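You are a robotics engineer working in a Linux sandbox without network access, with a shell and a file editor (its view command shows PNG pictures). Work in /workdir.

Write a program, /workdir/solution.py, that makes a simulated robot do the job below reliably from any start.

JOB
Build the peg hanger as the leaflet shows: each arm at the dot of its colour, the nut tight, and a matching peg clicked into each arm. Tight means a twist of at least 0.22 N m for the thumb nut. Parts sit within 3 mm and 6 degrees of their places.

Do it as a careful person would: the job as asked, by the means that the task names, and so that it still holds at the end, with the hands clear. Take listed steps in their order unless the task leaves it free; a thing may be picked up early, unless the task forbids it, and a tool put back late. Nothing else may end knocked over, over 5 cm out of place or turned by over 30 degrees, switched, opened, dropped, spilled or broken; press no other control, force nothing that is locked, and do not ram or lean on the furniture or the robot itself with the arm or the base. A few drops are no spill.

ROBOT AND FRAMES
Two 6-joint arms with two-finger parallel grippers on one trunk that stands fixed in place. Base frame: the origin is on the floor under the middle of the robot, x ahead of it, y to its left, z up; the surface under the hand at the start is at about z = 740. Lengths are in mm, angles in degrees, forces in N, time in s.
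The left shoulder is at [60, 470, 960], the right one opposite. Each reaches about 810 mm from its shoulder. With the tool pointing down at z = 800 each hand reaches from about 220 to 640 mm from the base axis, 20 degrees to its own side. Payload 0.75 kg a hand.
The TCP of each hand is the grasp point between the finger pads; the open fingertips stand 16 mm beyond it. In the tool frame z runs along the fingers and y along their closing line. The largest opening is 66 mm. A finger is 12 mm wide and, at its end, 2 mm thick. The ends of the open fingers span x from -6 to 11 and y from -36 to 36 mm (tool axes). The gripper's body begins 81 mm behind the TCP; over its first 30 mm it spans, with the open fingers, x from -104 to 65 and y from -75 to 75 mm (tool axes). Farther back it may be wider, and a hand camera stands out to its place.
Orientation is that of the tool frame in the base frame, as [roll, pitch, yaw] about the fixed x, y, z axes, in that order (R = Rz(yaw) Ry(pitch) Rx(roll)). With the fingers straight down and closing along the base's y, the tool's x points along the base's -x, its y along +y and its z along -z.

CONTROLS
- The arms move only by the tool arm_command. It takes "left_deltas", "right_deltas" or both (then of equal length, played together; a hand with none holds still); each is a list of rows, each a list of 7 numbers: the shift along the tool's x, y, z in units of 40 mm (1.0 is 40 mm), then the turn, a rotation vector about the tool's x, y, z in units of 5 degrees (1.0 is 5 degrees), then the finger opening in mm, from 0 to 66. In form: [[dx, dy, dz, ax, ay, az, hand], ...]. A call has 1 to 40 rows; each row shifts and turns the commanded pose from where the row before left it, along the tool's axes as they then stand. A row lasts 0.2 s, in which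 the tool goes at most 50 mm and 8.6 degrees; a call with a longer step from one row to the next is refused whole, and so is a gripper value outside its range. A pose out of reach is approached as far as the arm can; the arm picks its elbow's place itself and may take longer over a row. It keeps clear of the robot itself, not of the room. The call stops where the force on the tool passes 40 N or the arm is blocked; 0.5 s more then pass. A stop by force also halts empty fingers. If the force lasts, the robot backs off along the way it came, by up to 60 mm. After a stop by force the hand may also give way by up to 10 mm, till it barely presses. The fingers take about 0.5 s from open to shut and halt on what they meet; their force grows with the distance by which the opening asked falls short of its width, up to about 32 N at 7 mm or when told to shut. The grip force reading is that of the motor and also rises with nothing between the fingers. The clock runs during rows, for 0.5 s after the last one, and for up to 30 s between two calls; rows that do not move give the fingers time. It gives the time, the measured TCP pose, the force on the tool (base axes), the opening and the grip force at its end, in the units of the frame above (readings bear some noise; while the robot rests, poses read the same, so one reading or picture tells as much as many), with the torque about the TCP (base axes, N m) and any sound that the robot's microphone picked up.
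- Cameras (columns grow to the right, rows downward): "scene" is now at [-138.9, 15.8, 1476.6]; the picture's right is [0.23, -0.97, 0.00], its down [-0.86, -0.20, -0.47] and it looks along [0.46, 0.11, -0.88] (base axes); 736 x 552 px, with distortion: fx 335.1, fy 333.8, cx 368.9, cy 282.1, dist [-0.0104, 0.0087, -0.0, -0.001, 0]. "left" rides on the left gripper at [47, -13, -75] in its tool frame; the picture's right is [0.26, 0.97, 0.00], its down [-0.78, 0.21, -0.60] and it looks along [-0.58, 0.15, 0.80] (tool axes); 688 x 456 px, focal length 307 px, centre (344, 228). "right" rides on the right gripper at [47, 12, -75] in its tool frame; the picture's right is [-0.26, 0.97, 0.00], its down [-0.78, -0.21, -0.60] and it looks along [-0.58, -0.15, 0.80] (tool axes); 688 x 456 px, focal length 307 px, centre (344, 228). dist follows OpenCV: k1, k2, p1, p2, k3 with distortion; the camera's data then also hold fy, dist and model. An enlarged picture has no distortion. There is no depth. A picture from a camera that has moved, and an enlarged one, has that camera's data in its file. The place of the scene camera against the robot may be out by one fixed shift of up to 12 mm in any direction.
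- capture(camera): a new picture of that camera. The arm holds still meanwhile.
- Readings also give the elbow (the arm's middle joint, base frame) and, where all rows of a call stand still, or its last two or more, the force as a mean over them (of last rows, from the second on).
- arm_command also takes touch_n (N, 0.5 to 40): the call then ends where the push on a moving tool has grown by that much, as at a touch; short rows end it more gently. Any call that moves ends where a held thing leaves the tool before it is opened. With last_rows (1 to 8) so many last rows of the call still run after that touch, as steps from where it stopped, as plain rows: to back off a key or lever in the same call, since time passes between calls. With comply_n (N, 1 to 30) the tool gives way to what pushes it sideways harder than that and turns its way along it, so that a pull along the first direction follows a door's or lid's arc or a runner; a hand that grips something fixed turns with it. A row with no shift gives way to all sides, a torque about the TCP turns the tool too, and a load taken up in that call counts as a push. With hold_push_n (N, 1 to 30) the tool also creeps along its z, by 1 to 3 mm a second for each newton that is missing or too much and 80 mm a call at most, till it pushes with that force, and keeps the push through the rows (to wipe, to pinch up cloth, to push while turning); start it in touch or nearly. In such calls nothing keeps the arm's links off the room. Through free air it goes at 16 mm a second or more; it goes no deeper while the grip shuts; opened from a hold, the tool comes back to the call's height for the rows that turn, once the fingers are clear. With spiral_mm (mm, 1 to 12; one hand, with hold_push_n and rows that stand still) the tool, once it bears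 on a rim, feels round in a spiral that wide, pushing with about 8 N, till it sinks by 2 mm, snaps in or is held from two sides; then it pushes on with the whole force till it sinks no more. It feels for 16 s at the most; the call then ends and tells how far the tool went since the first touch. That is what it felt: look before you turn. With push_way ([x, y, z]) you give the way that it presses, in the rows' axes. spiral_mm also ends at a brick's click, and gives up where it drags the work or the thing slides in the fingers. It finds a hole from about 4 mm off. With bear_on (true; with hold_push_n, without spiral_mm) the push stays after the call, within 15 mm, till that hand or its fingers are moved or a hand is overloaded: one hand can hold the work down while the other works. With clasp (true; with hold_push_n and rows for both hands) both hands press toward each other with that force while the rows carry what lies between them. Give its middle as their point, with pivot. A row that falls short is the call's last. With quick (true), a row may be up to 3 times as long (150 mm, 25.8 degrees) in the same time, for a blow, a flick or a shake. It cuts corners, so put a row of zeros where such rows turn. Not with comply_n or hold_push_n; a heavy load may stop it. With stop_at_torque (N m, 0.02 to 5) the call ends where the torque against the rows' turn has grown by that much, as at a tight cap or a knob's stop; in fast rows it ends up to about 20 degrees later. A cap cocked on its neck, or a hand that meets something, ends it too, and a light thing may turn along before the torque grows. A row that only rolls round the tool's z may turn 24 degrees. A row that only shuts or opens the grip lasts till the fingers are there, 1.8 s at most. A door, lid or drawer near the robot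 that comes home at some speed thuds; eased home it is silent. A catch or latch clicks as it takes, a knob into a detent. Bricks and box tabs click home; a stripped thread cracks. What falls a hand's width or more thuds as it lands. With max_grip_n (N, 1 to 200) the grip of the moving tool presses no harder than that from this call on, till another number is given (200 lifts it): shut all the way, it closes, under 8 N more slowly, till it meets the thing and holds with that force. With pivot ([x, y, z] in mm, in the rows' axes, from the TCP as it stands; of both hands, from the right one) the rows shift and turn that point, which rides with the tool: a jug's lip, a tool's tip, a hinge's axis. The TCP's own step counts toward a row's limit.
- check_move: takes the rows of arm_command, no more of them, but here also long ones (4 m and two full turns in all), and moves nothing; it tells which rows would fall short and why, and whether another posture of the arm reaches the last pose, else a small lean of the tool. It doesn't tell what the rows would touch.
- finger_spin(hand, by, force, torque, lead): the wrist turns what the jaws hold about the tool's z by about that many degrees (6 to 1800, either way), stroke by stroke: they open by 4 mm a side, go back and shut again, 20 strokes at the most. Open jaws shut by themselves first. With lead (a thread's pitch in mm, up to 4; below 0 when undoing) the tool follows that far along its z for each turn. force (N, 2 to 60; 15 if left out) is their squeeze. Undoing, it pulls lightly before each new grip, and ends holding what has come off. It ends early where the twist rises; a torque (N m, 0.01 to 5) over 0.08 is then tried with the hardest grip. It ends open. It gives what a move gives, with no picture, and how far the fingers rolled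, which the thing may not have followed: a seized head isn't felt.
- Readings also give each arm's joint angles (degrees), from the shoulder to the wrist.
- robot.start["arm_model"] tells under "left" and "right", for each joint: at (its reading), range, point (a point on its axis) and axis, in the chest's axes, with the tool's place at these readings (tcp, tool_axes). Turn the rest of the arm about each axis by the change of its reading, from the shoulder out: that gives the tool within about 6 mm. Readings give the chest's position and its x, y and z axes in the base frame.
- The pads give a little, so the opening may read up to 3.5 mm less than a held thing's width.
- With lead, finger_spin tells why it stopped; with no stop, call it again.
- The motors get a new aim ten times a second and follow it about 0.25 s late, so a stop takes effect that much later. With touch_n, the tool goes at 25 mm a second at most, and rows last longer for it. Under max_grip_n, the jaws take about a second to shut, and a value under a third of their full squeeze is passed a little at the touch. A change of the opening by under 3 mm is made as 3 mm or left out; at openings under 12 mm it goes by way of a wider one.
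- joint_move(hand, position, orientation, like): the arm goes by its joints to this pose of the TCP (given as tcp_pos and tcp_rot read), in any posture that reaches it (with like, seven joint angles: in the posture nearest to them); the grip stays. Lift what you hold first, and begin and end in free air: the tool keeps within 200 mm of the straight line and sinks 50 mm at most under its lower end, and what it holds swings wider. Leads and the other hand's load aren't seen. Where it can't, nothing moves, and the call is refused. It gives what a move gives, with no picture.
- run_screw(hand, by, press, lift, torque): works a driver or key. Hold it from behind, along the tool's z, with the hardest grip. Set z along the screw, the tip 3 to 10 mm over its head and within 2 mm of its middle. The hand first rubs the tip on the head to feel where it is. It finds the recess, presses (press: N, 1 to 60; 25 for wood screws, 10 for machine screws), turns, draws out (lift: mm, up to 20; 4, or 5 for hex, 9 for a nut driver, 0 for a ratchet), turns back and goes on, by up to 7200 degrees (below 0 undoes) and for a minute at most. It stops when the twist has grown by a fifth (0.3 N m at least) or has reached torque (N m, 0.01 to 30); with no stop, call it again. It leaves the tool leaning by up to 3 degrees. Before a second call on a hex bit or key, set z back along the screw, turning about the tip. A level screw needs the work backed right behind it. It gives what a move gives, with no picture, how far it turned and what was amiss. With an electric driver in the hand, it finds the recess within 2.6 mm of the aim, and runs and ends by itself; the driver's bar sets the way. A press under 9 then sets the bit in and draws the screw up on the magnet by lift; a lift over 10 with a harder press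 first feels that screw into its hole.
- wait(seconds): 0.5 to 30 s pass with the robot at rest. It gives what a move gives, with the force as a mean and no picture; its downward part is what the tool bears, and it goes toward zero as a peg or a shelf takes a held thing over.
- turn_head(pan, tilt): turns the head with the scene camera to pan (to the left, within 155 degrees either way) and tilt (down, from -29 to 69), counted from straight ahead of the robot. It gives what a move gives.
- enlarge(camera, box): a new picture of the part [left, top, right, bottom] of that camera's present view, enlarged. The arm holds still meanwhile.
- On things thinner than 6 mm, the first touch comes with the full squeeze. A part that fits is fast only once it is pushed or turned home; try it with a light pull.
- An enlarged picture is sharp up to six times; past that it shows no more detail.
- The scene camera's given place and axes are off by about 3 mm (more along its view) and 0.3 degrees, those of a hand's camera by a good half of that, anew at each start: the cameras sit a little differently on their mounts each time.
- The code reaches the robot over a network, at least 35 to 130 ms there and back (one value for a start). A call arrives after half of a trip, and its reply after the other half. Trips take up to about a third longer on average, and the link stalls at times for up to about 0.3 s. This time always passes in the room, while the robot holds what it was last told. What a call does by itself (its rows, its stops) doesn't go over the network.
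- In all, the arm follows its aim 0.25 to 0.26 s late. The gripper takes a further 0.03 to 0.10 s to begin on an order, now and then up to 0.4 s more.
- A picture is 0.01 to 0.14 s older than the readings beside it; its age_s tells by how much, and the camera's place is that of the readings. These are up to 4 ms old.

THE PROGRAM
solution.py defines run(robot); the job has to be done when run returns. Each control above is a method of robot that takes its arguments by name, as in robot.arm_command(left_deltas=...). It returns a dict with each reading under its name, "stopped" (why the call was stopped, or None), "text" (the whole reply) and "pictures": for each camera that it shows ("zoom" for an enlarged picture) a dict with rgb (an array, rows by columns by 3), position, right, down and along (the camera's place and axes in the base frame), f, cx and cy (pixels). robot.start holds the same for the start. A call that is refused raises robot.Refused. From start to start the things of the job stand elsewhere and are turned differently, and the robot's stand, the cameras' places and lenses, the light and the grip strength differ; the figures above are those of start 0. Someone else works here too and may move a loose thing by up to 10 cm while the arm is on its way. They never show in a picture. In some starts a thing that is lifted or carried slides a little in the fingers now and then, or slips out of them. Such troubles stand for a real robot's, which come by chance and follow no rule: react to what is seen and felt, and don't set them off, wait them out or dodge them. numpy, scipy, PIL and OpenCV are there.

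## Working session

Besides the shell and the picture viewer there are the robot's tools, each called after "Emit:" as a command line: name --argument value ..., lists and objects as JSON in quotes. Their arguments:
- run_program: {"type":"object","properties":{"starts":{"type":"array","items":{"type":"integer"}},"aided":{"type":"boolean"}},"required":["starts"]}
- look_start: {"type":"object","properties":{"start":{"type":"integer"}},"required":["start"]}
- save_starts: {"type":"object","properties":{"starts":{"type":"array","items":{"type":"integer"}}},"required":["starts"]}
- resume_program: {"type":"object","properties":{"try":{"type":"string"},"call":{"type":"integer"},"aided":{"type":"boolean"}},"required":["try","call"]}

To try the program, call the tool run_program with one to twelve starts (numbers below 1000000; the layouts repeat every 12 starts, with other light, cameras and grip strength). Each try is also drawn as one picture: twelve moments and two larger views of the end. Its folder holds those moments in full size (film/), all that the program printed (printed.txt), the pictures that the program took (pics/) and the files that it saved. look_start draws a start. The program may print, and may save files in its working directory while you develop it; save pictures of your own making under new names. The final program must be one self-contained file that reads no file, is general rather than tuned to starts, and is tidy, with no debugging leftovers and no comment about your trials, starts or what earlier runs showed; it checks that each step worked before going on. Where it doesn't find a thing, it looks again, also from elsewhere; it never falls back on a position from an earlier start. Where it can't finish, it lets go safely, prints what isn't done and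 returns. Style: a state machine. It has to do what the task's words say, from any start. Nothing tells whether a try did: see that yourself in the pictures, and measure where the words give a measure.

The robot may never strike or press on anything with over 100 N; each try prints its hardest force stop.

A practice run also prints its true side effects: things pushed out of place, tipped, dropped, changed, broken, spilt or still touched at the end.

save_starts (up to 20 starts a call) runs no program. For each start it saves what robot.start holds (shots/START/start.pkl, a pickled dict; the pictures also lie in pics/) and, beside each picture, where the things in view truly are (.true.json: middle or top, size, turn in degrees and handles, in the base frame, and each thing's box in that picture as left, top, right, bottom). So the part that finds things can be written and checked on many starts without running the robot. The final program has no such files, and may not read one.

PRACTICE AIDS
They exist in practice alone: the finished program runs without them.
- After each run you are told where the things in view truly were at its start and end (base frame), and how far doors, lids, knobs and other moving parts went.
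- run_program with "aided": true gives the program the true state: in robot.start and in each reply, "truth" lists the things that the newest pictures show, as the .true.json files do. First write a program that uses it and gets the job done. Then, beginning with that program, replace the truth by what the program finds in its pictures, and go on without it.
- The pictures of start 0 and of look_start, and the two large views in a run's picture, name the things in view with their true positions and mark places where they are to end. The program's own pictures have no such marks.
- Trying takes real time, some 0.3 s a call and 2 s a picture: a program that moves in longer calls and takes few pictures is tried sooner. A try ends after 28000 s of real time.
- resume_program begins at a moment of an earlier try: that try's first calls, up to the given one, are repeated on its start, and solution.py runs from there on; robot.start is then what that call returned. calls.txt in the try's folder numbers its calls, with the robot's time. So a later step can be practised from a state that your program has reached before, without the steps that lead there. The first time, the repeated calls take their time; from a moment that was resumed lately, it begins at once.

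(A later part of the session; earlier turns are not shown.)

```bash
cd /workdir; ls; wc -l src/*; cat src/00_head.py src/70_job.py
```

```text
__pycache__
dev
m1.png
m2.png
m3.png
m_scene.png
pics
runs
shots
solution.py
src
src_v1
start0
  124 src/00_head.py
  344 src/10_vision.py
   63 src/15_gripper.py
  144 src/20_parts.py
   33 src/25_room.py
   81 src/30_links.py
  131 src/35_finding.py
  249 src/40_hand.py
   79 src/45_eyes.py
  205 src/50_planning.py
  129 src/60_world.py
  272 src/70_job.py
 1854 total
"""Build the peg hanger with two soft arms, guided by model-based vision."""
import copy
import itertools

import cv2
import numpy as np
from scipy.optimize import least_squares
from scipy.spatial import ConvexHull
from scipy.spatial.transform import Rotation


# ---------------------------------------------------------------- rigid motions (mm, degrees)

def sin(angle):
    return np.sin(np.radians(angle))


def cos(angle):
    return np.cos(np.radians(angle))


def wrap(angle):
    return (angle + 180) % 360 - 180


def bearing(v):
    return np.degrees(np.arctan2(v[1], v[0]))


def norm(v):
    return float(np.linalg.norm(v))


def unit(v):
    return np.asarray(v, float) / np.maximum(np.linalg.norm(v, axis=-1, keepdims=True), 1e-9)


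def angle_between(a, b):
    return np.degrees(np.arccos(np.clip(unit(a) @ unit(b), -1, 1)))


def rot(vector):
    return cv2.Rodrigues(np.radians(np.asarray(vector, float)))[0]


def unrot(matrix):
    return np.degrees(Rotation.from_matrix(matrix).as_rotvec())


def rot_x(angle):
    return rot([angle, 0, 0])


def rot_y(angle):
    return rot([0, angle, 0])


def rot_z(angle):
    return rot([0, 0, angle])


def pose(rotation=None, position=(0, 0, 0)):
    frame = np.eye(4)
    if rotation is not None:
        frame[:3, :3] = rotation
    frame[:3, 3] = position
    return frame


def inverse(frame):
    return pose(frame[:3, :3].T, -frame[:3, :3].T @ frame[:3, 3])


def apply(frame, points):
    return np.asarray(points, float) @ frame[:3, :3].T + frame[:3, 3]


def apply_all(frames, points):
    return points @ np.swapaxes(frames[:, :3, :3], 1, 2) + frames[:, None, :3, 3]


def shifted(frame, shift):
    return pose(frame[:3, :3], frame[:3, 3] + shift)


def raised(frame, height):
    return shifted(frame, (0, 0, height))


def twist(frame):
    """Shift and rotation vector of a small motion."""
    return np.r_[frame[:3, 3], unrot(frame[:3, :3])]


def untwist(vector):
    return pose(rot(vector[3:]), vector[:3])


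def heading(frame):
    return bearing(frame[:3, 0])


def lean_of(frame):
    return angle_between(frame[:3, 2], UP)


def upright(yaw, position):
    return pose(rot_z(yaw), position)


def turn_onto(a, b):
    """The smallest rotation that takes direction a to direction b."""
    return rot(unit(np.cross(a, b)) * angle_between(a, b))


def about(frame, sigmas):
    """The covariance of a part's pose whose six errors are independent in a frame given in the part's axes."""
    axes = frame[:3, :3]
    carry = np.block([[axes, np.radians(np.cross(frame[:3, 3], axes.T).T)], [np.zeros((3, 3)), axes]])
    return carry @ np.diag(np.square(sigmas)) @ carry.T


UP = np.array([0.0, 0.0, 1.0])



# ---------------------------------------------------------------- the state machine

class Job:
    """Each state is a method that does one step, checks it and returns the next state."""

    SEARCH = [(0, 0), (0, 0), (0.9, 0), (-0.9, 0), (0, 0.9), (0, -0.9), (1.8, 0), (-1.8, 0)]

    def __init__(self, robot):
        self.robot = robot
        self.hands = {side: Hand(robot, side) for side in ("left", "right")}
        self.eyes = Eyes(robot, self.hands)
        self.world = self.seat = self.part = None
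        self.holds, self.setbacks = [], 0

    def run(self, state):
        while state:
            try:
                state = state()
            except Setback as setback:
                print("Setback:", setback)
                self.setbacks += 1
                state = self.recover if self.setbacks < 12 else None

    # ------------------------------------------------------------ looking round

    def calibrate(self):
        for hand in self.hands.values():
            hand.anchor(hand.parking)
        self.robot.turn_head(pan=0, tilt=48)
        whole = self.eyes.capture("scene")
        view = self.eyes.zoom("scene", find_stand(whole)[None], 50)
        hub, colours = find_hub(view)
        shape = hub_shape(colours)
        fit = fit_shape([(view, [])], shape, hub, (15, 15, 15, 3, 3, 5))
        hub = self.eyes.calibrate(view, fit, fit.frame)
        leaflet = find_leaflet(whole, hub, [(stand_shape(), hub)])
        room = World(self.eyes, self.hands, hub, colours, leaflet).room()
        for hand in self.hands.values():
            for index, angles in enumerate([*self.viewpoints(hand, hub), hand.parking]):
                hand.travel(room, angles, rest=2)
                view = self.eyes.zoom(hand.side, hub[None, :3, 3], 72 if index == 0 else 43)
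                start = slide_search(view, shape, hub, 50 if index == 0 else 22)[0]
                fit = fit_shape([(view, [])], shape, start, (15, 15, 15, 4, 4, 4))
                if fit.good(0.75):
                    hub = self.eyes.calibrate(view, fit, hub)
        self.world = World(self.eyes, self.hands, hub, colours, leaflet)
        return self.survey

    def viewpoints(self, hand, hub):
        """Postures from which a hand's camera sees the hub, with the wrist turned in different ways."""
        middle = hub[:3, 3]
        sight = self.eyes.seat(hand.side)[:3, 3], unit([-0.33, -0.08 * hand.links.sign, 0.94])
        for swing, least_tilt, spin, distance in ((0, 28, 0, 300), (28, 42, 0, 180), (15, 40, 60, 190),
                                                  (-15, 40, -60, 190), (-28, 42, 0, 170)):
            for tilt in range(least_tilt, least_tilt + 25, 3):
                axes = tool_axes(bearing(middle - hand.links.shoulder) + swing, tilt) @ rot_z(spin)
                place = middle - axes @ (sight[0] + distance * sight[1])
                angles = hand.links.solve(pose(axes, np.maximum(place, (0, -1000, HUB_TOP + 65))))
                if hand.links.room(angles) > 2:
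                    yield angles
                    break

    def survey(self):
        self.world.survey(1)
        self.world.survey(-1)
        return self.choose

    def choose(self):
        """Pick a seat of the leaflet's present step, a part for it and the way to bring it there."""
        world = self.world
        empty = [seat for seat in world.seats if not seat.done]
        if not empty:
            return None
        for self.seat in [seat for seat in empty if seat.step == empty[0].step]:
            plans = [(*Planner(self.hands, world.room(part), part).plan(*self.seat.goals()), part)
                     for part in world.loose if self.seat.takes(part)]
            _, self.holds, self.part = min(plans, key=lambda plan: plan[0], default=(0, None, None))
            if self.holds:
                return self.take
        raise Setback(f"no {self.seat.name} is within reach")

    # ------------------------------------------------------------ taking and regripping

    def standoff(self, hold):
        """A pose near a hold from which the hand's camera sees the part."""
        room, hand = self.world.room(), hold.hand
        for back, up in ((28, 22), (14, 32), (0, 45), (24, 45), (10, 60), (0, 80)):
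            tool = backed(hold.tool, back, up)
            clearance = room.clearance(apply(tool, hand.gripper.cloud(hand.opening)), 2)
            if clearance > -3 and hand.links.room(hand.links.solve(tool)) > -2:
                break
        return tool

    def take(self):
        hold, part = self.holds[0], self.part
        hand = hold.hand
        hand.opening = min(hold.opening + 8, WIDEST)
        standoff = self.standoff(hold)
        hand.travel(self.world.room(), hand.solve(raised(standoff, 15)), arrive=standoff)
        self.world.look_closely(hand, part)
        tool = hold.tool_at(part.frame)
        above = raised(tool, max(24, part.corners[:, 2].max() - tool[2, 3] + 20))
        hand.opening = hold.opening
        hand.follow(hand.line(hand.frame, above) + hand.line(above, raised(tool, 10), 8))
        hand.nudge(raised(tool, 4), PINCH)
        hand.steer(tool, PINCH, 1.0, 0.8)
        self.grasp(hand, hold.grip)
        return self.onward(self.way_out(hand))

    def grasp(self, hand, grip):
        """Shut the fingers on the part, which they centre and square between them."""
        part = self.part
        hand.set_fingers(0)
        if not -4.5 < hand.width - grip.width < 2:
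            raise Setback(f"the {hand.side} hand missed the {part.name}")
        hold = inverse(hand.frame) @ part.frame
        axes = turn_onto(hold[:3, :3] @ grip.frame[:3, 1], (0, 1, 0)) @ hold[:3, :3]
        hand.load, hand.hold = part, pose(axes, apply(hold, grip.point) * (1, 0, 1) - axes @ grip.point)
        part.frame = hand.frame @ hand.hold

    def way_out(self, hand):
        """Tool poses that lift a load, drawing it out from under the stand's rim first if need be."""
        outward = (hand.load.corners - self.world.stand.frame[:3, 3]) * [1, 1, 0]
        nearest = outward[np.linalg.norm(outward, axis=1).argmin()]
        under = hand.load.middle[2] < TABLE + 25 and norm(nearest) < STAND_RADIUS + 16
        shift = unit(nearest) * (STAND_RADIUS + 18 - norm(nearest)) * under
        steps = [(0, 5), (0, 12), (0, 26), (1, 26), (1, 45), (1, 80)][:6 if isinstance(hand.load, Peg) else 5]
        frames = [shifted(hand.frame, shift * share + height * UP) for share, height in steps]
        return [frame for frame in frames if hand.links.room(hand.links.solve(frame)) > -6]

    def onward(self, leave):
        """The state that brings the held part to the next hold, leaving by some tool poses."""
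        self.leave = leave
        if len(self.holds) == 2:
            return self.insert
        return self.set_down if self.holds[1].frame[2, 3] < HUB_TOP else self.hand_over

    def carry(self, hand, frame):
        """Bring the load to a pose, from above."""
        tool = frame @ inverse(hand.hold)
        hand.travel(self.world.room(), hand.solve(raised(tool, 20)), self.leave, tool)

    def release(self, hand, opening):
        hand.set_fingers(opening)
        hand.load = None

    def withdraw(self, hand):
        """Lift an empty hand clear and park it."""
        room = self.world.room()
        frames = [raised(hand.frame, height) for height in (6, 15, 45, 70)]
        if room.clearance(apply(frames[2], hand.gripper.cloud(hand.opening)), 2) > 0:
            frames.pop()
        hand.travel(room, hand.parking, [frame for frame in frames if hand.links.room(hand.links.solve(frame)) > -6])

    def set_down(self):
        """Lay the part on the table, to take it again with another grip."""
        hold, part = self.holds[1], self.part
        hand = hold.hand
        self.carry(hand, raised(hold.frame, 22))
        tool = hold.frame @ inverse(hand.hold)
        hand.follow(hand.line(hand.frame, raised(tool, 5), 8))
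        hand.nudge(raised(tool, -2), PINCH, touching=True)
        self.release(hand, hold.grip.opening)
        part.frame = part.laid(part.rests[0], heading(part.frame), part.middle, TABLE)
        self.holds = self.holds[2:]
        if self.holds[0].hand is hand:
            hand.follow(hand.line(hand.frame, raised(hand.frame, 45)))
        else:
            self.withdraw(hand)
        return self.take

    def hand_over(self):
        """Pass the part to the other hand in the air."""
        give, get = self.holds[1:3]
        giver, taker, part, room = give.hand, get.hand, self.part, self.world.room()
        giver.travel(room, giver.solve(give.frame @ inverse(giver.hold)), self.leave, rest=2)
        taker.opening = get.opening
        tool = get.tool_at(part.frame)
        taker.travel(room, taker.solve(backed(tool, 60)), arrive=backed(tool, 35))
        self.world.look_closely(taker, part)
        giver.hold, tool = inverse(giver.frame) @ part.frame, get.tool_at(part.frame)
        taker.follow(taker.line(taker.frame, backed(tool, 18)) + taker.line(backed(tool, 18), backed(tool, 3), 6))
        taker.steer(tool, PINCH, 0.8, 0.8)
        self.grasp(taker, get.grip)
        self.release(giver, give.opening)
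        giver.travel(room, giver.parking, [backed(giver.frame, back) for back in (8, 20, 50)])
        self.holds = self.holds[2:]
        return self.onward([])

    # ------------------------------------------------------------ putting parts in

    def insert(self):
        """Line the part up over its seat by sight and lower it in; where it jams, try a little to the side."""
        hold, seat, part = self.holds[1], self.seat, self.part
        hand, goal = hold.hand, inverse(seat.frame) @ hold.frame
        rest, goal[2, 3] = goal[2, 3], seat.entry
        self.carry(hand, raised(seat.frame @ goal, 16))
        self.world.locate(hand, seat)

        def mouth(height):
            return raised(seat.frame @ goal @ pose(None, (*offset, 0)), height) @ inverse(hand.hold)

        room = self.world.room()
        for offset in self.SEARCH:
            if room.hand_clearance(hand.gripper, mouth(rest - seat.entry), hand.width)[0] < -6:
                raise Setback(f"the {part.name} sits too askew in the {hand.side} hand")
            hand.follow(hand.line(hand.frame, mouth(7), 6))
            hand.steer(mouth(4), hand.tip, 0.8, 1.2, 2)
            self.world.locate(hand, seat)
            hand.steer(mouth(1.5), hand.tip, 0.4, 1.0)
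            hand.nudge(mouth(-3), hand.tip, touching=True)
            hand.nudge(mouth(-6), hand.tip, touching=True)
            for force in (5, 8):
                if seat.gap(part) > seat.entry - seat.bite:
                    hand.exert(hand.tip, force)
            if seat.gap(part) < seat.entry - seat.bite:
                self.world.locate(hand, seat)
            if seat.gap(part) < seat.entry - seat.bite and seat.offset(part) < 2.5:
                break
        else:
            raise Setback(f"the {part.name} does not go in")
        self.rest = rest
        return {Peg: self.click, Nut: self.screw}.get(seat.kind, self.lower)

    def lower(self):
        hand = self.holds[1].hand
        for _ in range(5):
            gap = self.seat.gap(self.part) - self.rest
            if gap > 1.5:
                hand.nudge(raised(hand.frame, -min(gap + 1, 10)), hand.tip, touching=True)
        return self.let_go

    def click(self):
        """Push a peg straight down, harder and harder, until it clicks."""
        hand = self.holds[1].hand
        for force in (8, 14, 20, 25, 30, 34):
            hand.exert(hand.tip, force)
            if hand.heard("click"):
                break
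        return self.let_go

    def screw(self):
        return None

    def let_go(self):
        hold = self.holds[1]
        hold.hand.exert(hold.hand.tip, 0)
        self.release(hold.hand, hold.opening)
        self.world.loose.remove(self.part)
        self.seat.part = self.part
        self.withdraw(hold.hand)
        return self.check

    def check(self):
        seat = self.seat
        seen = self.world.inspect(seat)
        seat.done = seen and seat.holds(seat.part)
        if not seat.done:
            self.world.loose += [seat.part] * seen
            seat.part = None
            raise Setback(f"the {seat.name} is not home")
        return self.choose

    def recover(self):
        return None


def run(robot):
    job = Job(robot)
    job.run(job.calibrate)
```

```bash
cd /workdir; cat src/40_hand.py src/45_eyes.py
```

```text
# ---------------------------------------------------------------- driving one arm

class Setback(Exception):
    """A step did not work out; the state machine looks again and goes on from what it sees."""


def between(a, b, share):
    """The pose part of the way from a to b, along a straight line."""
    turn = rot(share * unrot(b[:3, :3] @ a[:3, :3].T))
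    return pose(turn @ a[:3, :3], a[:3, 3] + share * (b[:3, 3] - a[:3, 3]))


def row_count(a, b, shift=47.0, turn=8.3):
    step = twist(inverse(a) @ b)
    return max(1, int(np.ceil(max(norm(step[:3]) / shift, norm(step[3:]) / turn))))


def backed(tool, back, up=0.0):
    """A tool pose drawn back along the fingers and lifted."""
    return shifted(tool, up * UP - back * tool[:3, 2])


class Hand:
    """One arm. Poses and joint angles are true ones: the readings corrected by the calibration.

    The joints are soft and stick, so the motors' `aim` leads them by a modelled lag plus a learnt `bias`.
    A stop or a row that falls short moves the aim by an unknown amount; the hand is then `adrift`.
    A held part is the `load`; `hold` is its pose in the tool frame.
    """

    STIFFNESS = np.array([43.0, 265.0, 227.0, 10.0, 37.0, 10.0])
    REVERSAL_COST = np.array([0.2, 9.0, 4.0, 0.2, 0.3, 0.1])
    FOREARM = Shape([box((-32, 32), (-32, 32), (-20, Links.FOREARM + 20))])

    def __init__(self, robot, side):
        self.robot, self.side, self.gripper = robot, side, Gripper(side)
        self.model, self.links = Links(side), Links(side)
        self.offsets, self.bias, self.way = np.zeros((3, 6))
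        self.opening, self.load, self.hold = WIDEST, None, None
        self.read(robot.start)
        self.aim, self.adrift = self.model.forward(self.reading), True
        self.parking = self.model.solve(pose(tool_axes(55 * self.links.sign, 54), (400, -400 * self.links.sign, 1020)))

    def read(self, reply):
        """Take the joint readings, refined by the finer reading of the tool's pose."""
        angles = np.delete(reply[self.side + "_joint angles"], 2)
        axes = Rotation.from_euler("xyz", reply[self.side + "_tcp_rot"], degrees=True).as_matrix()
        frame, slopes = self.model.forward(angles), self.model.jacobian(angles)
        miss = np.r_[reply[self.side + "_tcp_pos"] - frame[:3, 3], unrot(axes @ frame[:3, :3].T)]
        weighted = slopes.T / np.repeat([0.1, 0.06], 3) ** 2
        self.reading = angles + np.linalg.solve(weighted @ slopes + np.eye(6) / 0.05 ** 2, weighted @ miss)
        self.width = reply[self.side + "_grip_width"]
        self.force = np.array(reply[self.side + "_ft_force"])
        self.moment = np.array(reply[self.side + "_moment"])
        self.reply = reply
        if self.load:
            self.load.frame = self.frame @ self.hold

    @property
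    def angles(self):
        return self.reading + self.offsets

    @property
    def frame(self):
        return self.links.forward(self.angles)

    @property
    def bodies(self):
        forearm = self.FOREARM, self.links.chain(self.angles)[1]
        return self.gripper.bodies(self.frame, self.width + 1) + [forearm]

    @property
    def tip(self):
        """The leading point of the load, in the tool frame."""
        return apply(self.hold, self.load.tip)

    def correction(self, reading):
        """The motion that takes a pose as read to the true one."""
        return self.links.forward(reading + self.offsets) @ inverse(self.model.forward(reading))

    def solve(self, frame):
        angles = self.links.solve(frame)
        if self.links.room(angles) < -8:
            raise Setback(f"the {self.side} hand cannot reach that far")
        return angles

    def send(self, aims, openings=None, **options):
        """Play motor aims, one row each or more where a step is too long. Returns why it stopped, or None."""
        rows = []
        for aim, opening in zip(aims, openings or [self.opening] * len(aims)):
            start, count = self.aim, row_count(self.aim, aim)
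            for index in range(count):
                target = between(start, aim, (index + 1) / count)
                step = twist(inverse(self.aim) @ target).round(7)
                rows.append([*(step[:3] / 40).tolist(), *(step[3:] / 5).tolist(), float(opening)])
                self.aim, self.opening = target, opening
        stopped = None
        while rows and not stopped:
            self.read(self.robot.arm_command(**{self.side + "_deltas": rows[:40]}, **options))
            rows, stopped = rows[40:], self.reply["stopped"]
            self.adrift |= bool(stopped) or "out of reach" in self.reply["text"]
        if stopped:
            self.aim = self.model.forward(self.reading)
        return stopped

    def move(self, aims, openings=None, **options):
        stopped = self.send(aims, openings, **options)
        if stopped:
            raise Setback(f"the {self.side} hand was {stopped}")

    def aim_for(self, angles, way, extra=0):
        """The motor aim that brings the joints, moving that way, to these angles."""
        lead = angles - self.offsets + self.links.lag(angles, way) + self.bias + extra
        lead[2] = max(lead[2], Links.STRAIGHT + 8)
        return self.model.forward(lead)

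    def learn(self, moved):
        """Update the bias from where the joints have come to rest in free air."""
        gap = self.model.solve(self.aim) - self.reading
        low, high = gap - self.links.lag(self.angles, 1), gap - self.links.lag(self.angles, -1)
        at_edge = (np.abs(self.way) == 1) & (moved * self.way > 0.03)
        self.bias = np.nan_to_num(np.where(at_edge, np.where(self.way > 0, low, high), np.clip(self.bias, low, high)))

    def aims_along(self, path):
        self.bias, aims = np.zeros(6), []
        for previous, angles in zip([self.angles] + path, path):
            self.way = np.clip((angles - previous) / 0.12, -1, 1)
            aims.append(self.aim_for(angles, self.way))
        return aims

    def follow(self, path, rest=0):
        """Move through free air along a path of joint angles."""
        aims = self.aims_along(path)
        self.move(aims + aims[-1:] * rest)
        self.learn(self.way)
        if self.adrift or np.abs(self.bias).max() > 2.5:
            self.anchor(path[-1])

    def line(self, start, goal, step=20.0):
        """Joint angles along the straight line between two poses."""
        count = row_count(start, goal, step, step / 4)
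        return [self.solve(between(start, goal, (index + 1) / count)) for index in range(count)]

    def spaced(self, path):
        """A dense path of joint angles, thinned out to one point a row."""
        frames = self.links.forward(path)
        shifts = np.linalg.norm(np.diff(frames[:, :3, 3], axis=0), axis=1)
        turned = np.degrees(np.linalg.norm(np.diff(frames[:, :3, :3], axis=0), axis=(1, 2)) / np.sqrt(2))
        rows = np.r_[0, np.cumsum(np.max([shifts / 44, turned / 7.8, np.abs(np.diff(path, axis=0)).max(1) / 12], 0))]
        marks = np.linspace(0, rows[-1], int(rows[-1]) + 2)[1:]
        return list(np.column_stack([np.interp(marks, rows, joint) for joint in path.T]))

    def route(self, room, start, goal):
        """A path between two postures that arches over the obstacles, with whatever the hand holds."""
        cloud = self.gripper.cloud(max(self.opening, self.width))
        if self.load:
            cloud = np.vstack([cloud, apply(self.hold, self.load.points)])
        shares = np.linspace(0, 1, 49)[:, None]
        best, best_clearance = None, -np.inf
        for arch, delay in ((0, 0), (4, 0), (9, 0.5), (15, 0.8), (22, 1), (32, 1)):
            path = start + (shares - delay * sin(360 * shares) / (2 * np.pi)) * (goal - start)
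            path[:, 1] -= arch * sin(180 * shares[:, 0])
            frames = self.links.forward(path)
            points, places = apply_all(frames, cloud), frames[:, :3, 3]
            close = np.linalg.norm(places[:, None] - places[[0, -1]], axis=2).min(1) < 25
            clearance = np.where(close, room.clearance(points, 0) + 1, room.clearance(points, 2))[1:-1].min()
            if clearance > best_clearance:
                best, best_clearance = path, clearance
            if clearance > 0:
                break
        if best_clearance < -10:
            raise Setback(f"the {self.side} hand has no clear way")
        return self.spaced(best)

    def travel(self, room, goal, leave=(), arrive=None, rest=1):
        """Go through the tool poses `leave`, over to the posture `goal`, and straight on to the pose `arrive`."""
        path = [self.angles]
        for frame in leave:
            path += self.line(self.links.forward(path[-1]), frame)
        if self.adrift and leave:
            self.follow(path[1:])
            path = [self.angles]
        path += self.route(room, path[-1], goal)
        if arrive is not None:
            path += self.line(self.links.forward(goal), arrive, 15)
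        self.follow(path[1:], rest)

    def anchor(self, angles):
        """Go to joint angles in free air by an absolute move, which also tells where the motors' aim is."""
        self.bias, self.way = np.zeros((2, 6))
        aim = self.aim_for(angles, self.way)
        self.read(self.robot.joint_move(
            hand=self.side, position=aim[:3, 3].tolist(), like=np.insert(angles, 2, 0).tolist(),
            orientation=Rotation.from_matrix(aim[:3, :3]).as_euler("xyz", degrees=True).tolist()))
        self.aim, self.adrift = aim, False

    def slopes_at(self, point):
        """The Jacobian of a point of the tool."""
        slopes = self.links.jacobian(self.angles)
        slopes[:3] += np.radians(np.cross(slopes[3:].T, self.frame[:3, :3] @ point).T)
        return slopes

    def miss(self, goal, point):
        return np.r_[apply(goal, point) - apply(self.frame, point), unrot(goal[:3, :3] @ self.frame[:3, :3].T)]

    def nudge(self, goal, point, touching=False):
        """One small step that brings a point of the tool to its place in a goal pose.

        The big joints stick most, so they turn back only where the others cannot make up for them.
        """
        slack = np.array([0.25, 0.25, 0.8, 0.7, 0.7, 0.7])
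        slopes, miss = self.slopes_at(point) / slack[:, None], self.miss(goal, point) / slack
        options = []
        for frozen in ([], [1], [2], [1, 2]):
            free = slopes * ~np.isin(np.arange(6), frozen)
            step = np.linalg.solve(free.T @ free + 0.05 * np.eye(6), free.T @ miss)
            options.append((norm(slopes @ step - miss) ** 2 + self.REVERSAL_COST @ (step * self.way < -0.02), step))
        step = min(options, key=lambda option: option[0])[1]
        self.way = np.where(np.abs(step) > 0.02, np.sign(step), self.way)
        before = self.angles
        self.move([self.aim_for(before + step, self.way)])
        if not touching:
            self.learn(self.angles - before)

    def steer(self, goal, point, level, height, tries=4):
        """Nudge until a point is within a level distance and a height of its place. Returns whether it is."""
        for remaining in range(tries, -1, -1):
            miss = self.miss(goal, point)
            if norm(miss[:2]) < level and abs(miss[2]) < height and norm(miss[3:]) < 2:
                return True
            if remaining:
                self.nudge(goal, point)
        return False

    def exert(self, angles, point, force, torque=0.0, rows=2):
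        """Aim so far beyond a posture that a point of the tool pushes down there, and twists clockwise."""
        load = self.slopes_at(point).T @ [0, 0, -force * np.degrees(0.001), 0, 0, -torque]
        extra = np.degrees(load / self.STIFFNESS)
        self.way = np.clip(extra / 0.15, -1, 1)
        start, goal = self.aim, self.aim_for(angles, self.way, extra)
        return self.send([between(start, goal, (row + 1) / rows) for row in range(rows)])

    def heard(self, sound):
        return sound in self.reply["text"]

    def set_fingers(self, opening, **options):
        self.move([self.aim], [opening], **options)


# ---------------------------------------------------------------- cameras and their calibration

class Eyes:
    """Takes pictures with calibrated camera poses. All cameras are calibrated together on views of the hub."""

    CAMERAS = ("left", "right", "scene")

    def __init__(self, robot, hands):
        self.robot, self.hands = robot, hands
        self.mounts = {camera: np.eye(4) for camera in self.CAMERAS}
        self.lenses = {camera: View(robot.start["pictures"][camera]) for camera in self.CAMERAS}
        self.seats = {side: inverse(hand.frame) @ self.lenses[side].frame for side, hand in hands.items()}
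        self.sightings, self.known = [], np.zeros((7, 6))

    def place(self, camera, given, reading):
        correction = self.hands[camera].correction(reading) if camera in self.hands else np.eye(4)
        return correction @ given @ self.mounts[camera]

    def view(self, camera, picture):
        view = View(picture)
        view.camera, view.given = camera, view.frame
        view.reading = self.hands[camera].reading if camera in self.hands else None
        view.frame = self.place(camera, view.given, view.reading)
        return view

    def seat(self, side):
        """A hand camera's pose in its tool frame."""
        return self.seats[side] @ self.mounts[side]

    def capture(self, camera):
        self.lenses[camera] = self.view(camera, self.robot.capture(camera=camera)["pictures"][camera])
        return self.lenses[camera]

    def outlook(self, camera, tool=None):
        """The whole view that a camera has now, or would have at a tool pose, without taking a picture."""
        lens = copy.copy(self.lenses[camera])
        if camera in self.hands:
            lens.frame = (self.hands[camera].frame if tool is None else tool) @ self.seat(camera)
        else:
            lens.frame = self.place(camera, lens.given, None)
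        return lens

    def zoom(self, camera, points, margin):
        """An enlarged picture that shows the points and a margin in millimetres round them."""
        lens = self.outlook(camera)
        size = np.array([lens.width, lens.height], float)
        pixels = np.clip(lens.pixels(points), 0, size)
        low, high = pixels.min(0), pixels.max(0)
        half = size * np.clip(((high - low + 2 * margin * lens.scale(points.mean(0))) / size).max(), 1 / 6, 1) / 2
        middle = np.clip((low + high) / 2, half, size - half)
        reply = self.robot.enlarge(camera=camera, box=np.r_[middle - half, middle + half].round(1).tolist())
        return self.view(camera, reply["pictures"]["zoom"])

    def calibrate(self, view, fit, hub):
        """Add a sighting of the hub and solve for all offsets again. Returns the hub's pose."""
        weight = np.linalg.cholesky(np.linalg.inv(fit.covariance + np.diag(np.repeat([0.2, 0.03], 3) ** 2))).T
        self.sightings.append((view.camera, view.given, view.reading, inverse(view.frame) @ fit.frame, weight))
        level = upright(heading(hub), (hub[0, 3], hub[1, 3], HUB_TOP))
        joints, mount = [0.6, 0.6, 0.6, 2, 2, 2], [1.2, 1.2, 2.5, 0.17, 0.17, 0.17]
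        spread = np.array([joints, joints, [2.5] * 6, mount, mount, [7, 7, 7, 0.3, 0.3, 0.3], [99, 99, 0.2, 0.1, 0.1, 99]])

        def misses(values):
            self.known = values.reshape(7, 6).copy()
            for hand, offsets, shift in zip(self.hands.values(), self.known, self.known[2].reshape(2, 3)):
                hand.offsets, hand.links.shoulder = offsets, hand.model.shoulder + shift
            self.mounts = dict(zip(self.CAMERAS, map(untwist, self.known[3:6])))
            return np.concatenate([values / spread.ravel()] + [
                weight @ twist(inverse(self.place(camera, given, reading) @ seen) @ level @ untwist(self.known[6]))
                for camera, given, reading, seen, weight in self.sightings])

        values = np.r_[self.known[:6].ravel(), twist(inverse(level) @ hub)]
        miss = misses(values)
        slopes = np.column_stack([(misses(values + step) - miss) * 100 for step in np.eye(len(values)) * 0.01])
        for _ in range(3):
            values = values - np.linalg.lstsq(slopes, misses(values), rcond=None)[0]
        misses(values)
        return level @ untwist(self.known[6])
```

```bash
cd /workdir; cat src/20_parts.py src/25_room.py src/30_links.py src/15_gripper.py
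```

```text
# ---------------------------------------------------------------- the parts, each in its own frame

TABLE, RACK_TOP = 740.0, 760.0
COLOURS = ("green", "red", "blue", "yellow")

# The hub's origin is the middle of its top face; slot k points 45 k degrees from its x.
HUB_TOP = 833.0
DOT_CIRCLE, DOT_RADIUS = 16.8, 4.65
STUD_TOP = 28.0
SLOT = np.array([24.45, 0.0, -14.0])
STAND_RADIUS, STAND_FLOOR, STAND_RIM = 127.0, -18.0, -14.0


def hub_shape(colours):
    core = Solid(apply(upright(22.5, (0, 0, 0)), np.vstack([circle(25.9, z, count=8) for z in (SLOT[2], -0.3)])))
    stud = lathe([(5.0, 0), (5.0, STUD_TOP)], count=12)
    dots = [Mark(circle(DOT_RADIUS, 0, DOT_CIRCLE * np.array([cos(45 * k), sin(45 * k)]), 16), colour)
            for k, colour in enumerate(colours)]
    return Shape([core, stud], None, dots)


def stand_shape():
    """The stand with the hub's blocks, in the hub's frame."""
    half = np.array([(31.2, 5.55), (43.3, 5.55), (43.3, 17.9), (31.2, 12.9)])
    outline = np.vstack([half, (half * [1, -1]) @ rot_z(45)[:2, :2].T])
    block = np.vstack([np.column_stack([outline, np.full(len(outline), z)]) for z in (STAND_FLOOR, -0.5)])
    sector = np.array([(radius * cos(a), radius * sin(a), z) for radius in (103.5, STAND_RADIUS)
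                       for a in (0, 7.5, 15, 22.5) for z in (-33, STAND_RIM)])
    return Shape([lathe([(STAND_RADIUS - 1, -33), (STAND_RADIUS - 1, STAND_FLOOR)], count=32)]
                 + [Solid(block @ rot_z(45 * k).T, 99) for k in range(8)]
                 + [Solid(sector @ rot_z(22.5 * k).T, 99) for k in range(16)])


def grips_about(point, across, tilts, width, cost, play=12.0):
    """Grips at a point that close along the y of the axes `across` and lean about it, with the camera either way."""
    return [Grip(point, across @ tool_axes(flip, tilt), width, cost + (0.8 if tilt < 0 else 0), play)
            for tilt in tilts for flip in (0, 180)]


class Thing:
    """A shape at a pose."""

    def __init__(self, shape, frame):
        self.shape, self.frame = shape, frame

    @property
    def middle(self):
        return apply(self.frame, self.shape.middle)

    @property
    def corners(self):
        return apply(self.frame, self.shape.corners)

    @property
    def item(self):
        return self.shape, self.frame

    def loosely(self, frame, sigmas):
        """The covariance of a pose with these errors along and about the base axes, at the thing's middle."""
        return about(pose(frame[:3, :3].T, self.shape.middle), sigmas)


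class Part(Thing):
    """A loose part. `rests` are the ways it can lie, the first being the right way up; `tip` goes in first."""

    shapes, marks, airs = {}, [], [np.eye(3)]

    def __init__(self, colour, frame=None):
        key = (type(self), colour)
        if key not in self.shapes:
            self.shapes[key] = Shape(self.solids, colour, self.marks)
        super().__init__(self.shapes[key], frame)
        self.colour, self.name = colour, f"{colour} {type(self).__name__.lower()}"

    def corners_low(self, frame):
        return apply(frame, self.shape.corners)[:, 2].min()

    def laid(self, rest, yaw, place, height):
        """The pose in which it lies on a level surface with its middle over a place."""
        axes = rot_z(yaw) @ rest
        middle = axes @ self.shape.middle
        return pose(axes, (place[0] - middle[0], place[1] - middle[1], height - (self.shape.corners @ axes[2]).min()))


class Arm(Part):
    """Origin: the bottom of the head's back; x runs to the socket."""

    SOCKET = np.array([91.55, 0.0, 18.6])
    HEIGHT = 14.0
    solids = [box((0, 6.3), (-8.5, 8.5), (0, HEIGHT), 0.9), box((1, 86), (-4.96, 4.96), (0, HEIGHT), 0.9),
              lathe([(8.75, 0), (9.45, 0.7), (9.45, 17.9), (8.75, 18.6)], SOCKET[:2])]
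    rests = [np.eye(3), rot_x(90), rot_x(-90), rot_y(-2.9) @ rot_x(180)]
    points = skin(solids, 5)
    tip = np.array([4.0, 0.0, 0.0])
    grips = ([grip for x, cost in ((53, 0), (38, 0.5), (66, 1.2), (22, 2))
              for grip in grips_about((x, 0, 7.2), np.eye(3), range(-30, 71, 10), 10.0, cost)]
             + [Grip((3.25, 0, 12.6), tool_axes(0, tilt), 17.0, 1.5, 9) for tilt in (*range(24, 50, 4), *range(50, 68, 2))]
             + [Grip((91.55, 0, 11), tool_axes(azimuth, tilt), 18.9, 2.5, precise=False)
                for azimuth in range(0, 360, 15) for tilt in (15, 35, 48, 58) if abs(sin(azimuth)) < 0.8])


class Peg(Part):
    """Origin: under the collar; x runs across the jaws."""

    PIN = 9.0
    solids = [Solid([(sx * (half - bx), sy * (5.3 - by), z - (bz if z == 60 else 0))
                     for half, z in ((7.08, 3.1), (6.26, 47.5), (2.87, 60)) for sx in (1, -1) for sy in (1, -1)
                     for bx, by, bz in ((0.4, 0, 0.4), (0, 0.4, 0.4), (0.4, 0.4, 0))]),
              lathe([(7.6, 0), (7.6, 2.8), (6.8, 3.6)], count=20),
              lathe([(2.3, -PIN), (3.2, 1 - PIN), (3.2, 0.5)], count=12)]
    rests = [np.eye(3), rot_y(-2.5) @ rot_z(-90) @ rot_x(-90), rot_y(91.5)]
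    points = skin(solids, 5)
    tip = np.array([0.0, 0.0, -PIN])
    grips = [Grip((0, 0, z), tool_axes(azimuth + flip, tilt), width, cost)
             for azimuth, z, width, cost in ((0, 51, 10.6, 0.2), (0, 34, 10.6, 0), (0, 22, 10.6, 0.2),
                                             (90, 44, 12.6, 0.2), (90, 22, 13.5, 0.2))
             for flip in (0, 180) for tilt in (10, 20, 30, 38, 46, 54, 62, 69, 76, 83, 90)]


class Disc(Part):
    """Origin: the middle of its underside."""

    HEIGHT = 9.0
    solids = [lathe([(29.1, 0), (29.5, 0.4), (29.5, HEIGHT - 0.4), (29.1, HEIGHT)], count=48)]
    rests = [np.eye(3)]
    points = skin(solids, 6)
    tip = np.zeros(3)
    grips = [Grip((0, 0, 3.2 + 5 * sin(tilt)), tool_axes(azimuth, tilt), 59.0, tilt / 40)
             for azimuth in range(0, 360, 15) for tilt in range(0, 56, 8)]


class Nut(Part):
    """Origin: the middle of its underside; a lobe lies on its x."""

    HEIGHT = 16.0
    solids = ([lathe([(15.5, 0), (15.5, HEIGHT)], count=16)]
              + [lathe([(5, 0), (5, 16.0)], (12.3 * cos(a), 12.3 * sin(a)), 12) for a in range(0, 360, 45)])
    rests = [np.eye(3)]
    points = skin(solids, 6)
    tip = np.zeros(3)
    grips = [Grip((0, 0, 9), tool_axes(azimuth, tilt), 34.6, abs(tilt - 45) / 8)
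             for azimuth in range(0, 360, 45) for tilt in (15, 30, 38, 45, 52)]


# ---------------------------------------------------------------- obstacles

class Room:
    """Height maps, in millimetre cells, of some (shape, pose) pairs on the table, each grown by a margin."""

    CORNER, SIZE = np.array([100.0, -800.0]), np.array([1000, 1600])
    MARGINS = (1, 4, 14)

    def __init__(self, items):
        bodies = sorted((apply(frame, solid.corners) for shape, frame in items for solid in shape.solids),
                        key=lambda corners: corners[:, 2].max())
        self.maps = [np.full(self.SIZE, TABLE + margin, np.float32) for margin in self.MARGINS]
        for corners in bodies:
            outline = cv2.convexHull(((corners[:, :2] - self.CORNER)[:, ::-1] * 16).round().astype(np.int32))
            for heights, margin in zip(self.maps, self.MARGINS):
                top = float(corners[:, 2].max() + margin)
                cv2.fillConvexPoly(heights, outline, top, shift=4)
                cv2.polylines(heights, [outline], True, top, 2 * margin - 1, shift=4)

    def height(self, points, level=0):
        cells = np.clip((points[..., :2] - self.CORNER + 0.5).astype(int), 0, self.SIZE - 1)
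        return self.maps[level][cells[..., 0], cells[..., 1]]

    def clearance(self, points, level):
        """The least height of each set of points above the map of that level."""
        return (points[..., 2] - self.height(points, level)).min(-1)

    def hand_clearance(self, gripper, tools, opening):
        """The same for a gripper at work: its fingertips may come closer to things than the rest of it."""
        points = apply_all(np.reshape(tools, (-1, 4, 4)), gripper.cloud(opening))
        return np.minimum(self.clearance(points[:, :gripper.tips], 0), self.clearance(points[:, gripper.tips:], 1))


# ---------------------------------------------------------------- the robot's geometry

def turns(axis, angles):
    """Rotations about the y (1) or z (2) axis, one for each angle."""
    a, b = (2, 0) if axis == 1 else (0, 1)
    matrices = np.zeros(np.shape(angles) + (3, 3))
    matrices[..., axis, axis] = 1
    matrices[..., a, a] = matrices[..., b, b] = cos(angles)
    matrices[..., b, a], matrices[..., a, b] = sin(angles), -sin(angles)
    return matrices


class Links:
    """The kinematics of one arm. Joints: waist, shoulder, elbow, forearm roll, wrist bend, wrist roll."""

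    UPPER_ARM = np.array([59.5, 0, 300])
    FOREARM, HAND = 300.0, 199.7
    STRAIGHT = bearing(UPPER_ARM[[2, 0]])
    LOWEST = np.array([-150, -60, STRAIGHT + 18, -160, 12, -160])
    HIGHEST = np.array([150, 70, 150, 160, 116, 160])

    def __init__(self, side):
        self.sign = -1 if side == "left" else 1
        self.shoulder = np.array([60.0, -470.0 * self.sign, 960.0])

    def chain(self, angles):
        """The frames of the upper arm, the forearm, the wrist and the tool."""
        angles = np.asarray(angles, float)
        frames = np.zeros(angles.shape[:-1] + (4, 4, 4))
        frames[..., 3, 3] = 1
        upper = turns(2, self.sign * angles[..., 0]) @ turns(1, angles[..., 1])
        fore = upper @ turns(1, angles[..., 2])
        wrist = fore @ turns(2, self.sign * angles[..., 3]) @ turns(1, angles[..., 4])
        tool = wrist @ turns(2, self.sign * angles[..., 5])
        place = self.shoulder
        for link, (axes, step) in enumerate([(upper, 0), (fore, upper @ self.UPPER_ARM),
                                             (wrist, fore[..., 2] * self.FOREARM), (tool, tool[..., 2] * self.HAND)]):
            place = place + step
            frames[..., link, :3, :3], frames[..., link, :3, 3] = axes, place
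        return frames

    def forward(self, angles):
        return self.chain(angles)[..., 3, :, :]

    def jacobian(self, angles):
        """The TCP's shift (mm) and turn (degrees) for one degree of each joint."""
        upper, fore, wrist, tool = self.chain(angles)
        axes = np.array([self.sign * UP, upper[:3, 1], upper[:3, 1], self.sign * fore[:3, 2], wrist[:3, 1],
                         self.sign * tool[:3, 2]])
        pivots = np.array([upper, upper, fore, wrist, wrist, wrist])[:, :3, 3]
        return np.vstack([np.radians(np.cross(axes, tool[:3, 3] - pivots)).T, axes.T])

    def solve(self, frames):
        """The joint angles for tool poses, with the elbow up and a positive wrist bend; nan out of reach."""
        frames = np.asarray(frames)
        x, y, z = np.moveaxis(frames[..., :3, 3] - self.HAND * frames[..., :3, 2] - self.shoulder, -1, 0)
        upper = norm(self.UPPER_ARM)
        closing = (x * x + y * y + z * z - upper ** 2 - self.FOREARM ** 2) / (2 * upper * self.FOREARM)
        bend = np.degrees(np.arccos(np.where(np.abs(closing) < 1, closing, np.nan)))
        waist = bearing((x, y))
        shoulder = (bearing((z, np.hypot(x, y))) - self.STRAIGHT
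                    - bearing((upper + self.FOREARM * cos(bend), self.FOREARM * sin(bend))))
        fore = turns(2, waist) @ turns(1, shoulder + bend + self.STRAIGHT)
        hand = np.moveaxis(np.swapaxes(fore, -1, -2) @ frames[..., :3, :3], (-2, -1), (0, 1))
        return np.stack([self.sign * waist, shoulder, bend + self.STRAIGHT, self.sign * bearing(hand[:, 2]),
                         np.degrees(np.arccos(np.clip(hand[2, 2], -1, 1))),
                         self.sign * bearing((-hand[2, 0], hand[2, 1]))], -1)

    def room(self, angles):
        """The degrees left to the nearest joint limit; negative beyond one or out of reach."""
        return np.nan_to_num(np.minimum(angles - self.LOWEST, self.HIGHEST - angles).min(-1), nan=-90)

    def lag(self, angles, direction):
        """How far the motors' aim has to lead the joints, against gravity and friction, to move them that way."""
        upper, fore, wrist, _ = self.chain(angles)[:, :2, 3]
        load = (norm(fore - upper) * np.sign(angles[1] + self.STRAIGHT) + norm(wrist - upper)) / 1000
        middle = np.array([0, 0.07 - 2.4 * load, -0.1, 0, -0.2, 0])
        width = np.array([0.15, 0.48 + 0.9 * load, 0.45, 0.15, 0.22, 0.15])
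        return middle + width * direction


# ---------------------------------------------------------------- the gripper, in the tool frame

PINCH = np.array([3.5, 0.0, 15.0])
WIDEST = 66.0


def tool_axes(azimuth, tilt):
    """Fingers leaning from straight down toward an azimuth, closing level, with the camera underneath."""
    return rot_z(azimuth) @ rot_y(180 - tilt)


def finger_shape(sign):
    sections = [(16.3, -1.5, 8.5, 0, 2), (-8, -11.5, 13.8, 2.7, 13.2), (-30, -20.5, 18.5, 5.2, 23.3),
                (-47, -28, 28.5, 7.1, 27.5), (-72, -19.5, 19.5, 8.2, 28.3)]
    corners = [[(x, sign * y, z) for x in sides[:2] for y in sides[2:]] for z, *sides in sections]
    return Shape([Solid(np.vstack(corners[first:last])) for first, last in ((0, 2), (1, 3), (2, 5))], "dark")


class Gripper:
    """The bodies of one hand, and points on them for collision checks; the first `tips` are on the fingertips."""

    FINGERS = {sign: finger_shape(sign) for sign in (1, -1)}

    def __init__(self, side):
        camera = 12.5 if side == "right" else -12.5
        camera = box((42, 64), (camera - 11, camera + 11), (-93, -70))
        bulk = [box((-20, 20), (-76, 76), (-99, -72)), box((-40, 45), (-23, 23), (-135, -85)),
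                box((-36, 36), (-36, 36), (-235, -135)), box((-119, -40), (-24, 24), (-140, -93))]
        self.palm = Shape([camera] + bulk, "dark")
        solids = self.FINGERS[1].solids
        tip, rest = np.vstack([solids[0].corners, skin(solids[:1], 3.5)]), skin(solids[1:], 9)
        groups = [(tip, 1), (tip * [1, -1, 1], -1), (rest, 1), (rest * [1, -1, 1], -1),
                  (np.vstack([skin([camera], 9), skin(bulk, 19)]), 0)]
        self.points = np.vstack([points for points, _ in groups])
        self.travel = np.vstack([np.tile([0, sign / 2, 0], (len(points), 1)) for points, sign in groups])
        self.tips = 2 * len(tip)

    def cloud(self, opening):
        return self.points + opening * self.travel

    def fingers(self, tool, opening):
        return [(shape, tool @ pose(None, (0, sign * opening / 2, 0))) for sign, shape in self.FINGERS.items()]

    def bodies(self, tool, opening):
        return self.fingers(tool, opening) + [(self.palm, tool)]


class Grip:
    """A way to hold a part: `frame` is the tool's pose in the part's frame. Only `precise` ones serve to fit it."""

    def __init__(self, point, axes, width, cost, play=12.0, precise=True):
        self.frame = pose(axes, np.asarray(point, float) - axes @ PINCH)
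        self.point, self.width, self.cost, self.precise = np.asarray(point, float), width, cost, precise
        self.opening = min(width + play, WIDEST)

    def askew(self, yaw, roll):
        """The tool turned about the part's z and x; the part lines itself up as the fingers shut."""
        if not yaw and not roll:
            return self.frame
        axes = rot_z(yaw) @ rot_x(roll)
        return pose(axes, self.point - axes @ self.point + abs(roll) / 8 * UP) @ self.frame
```

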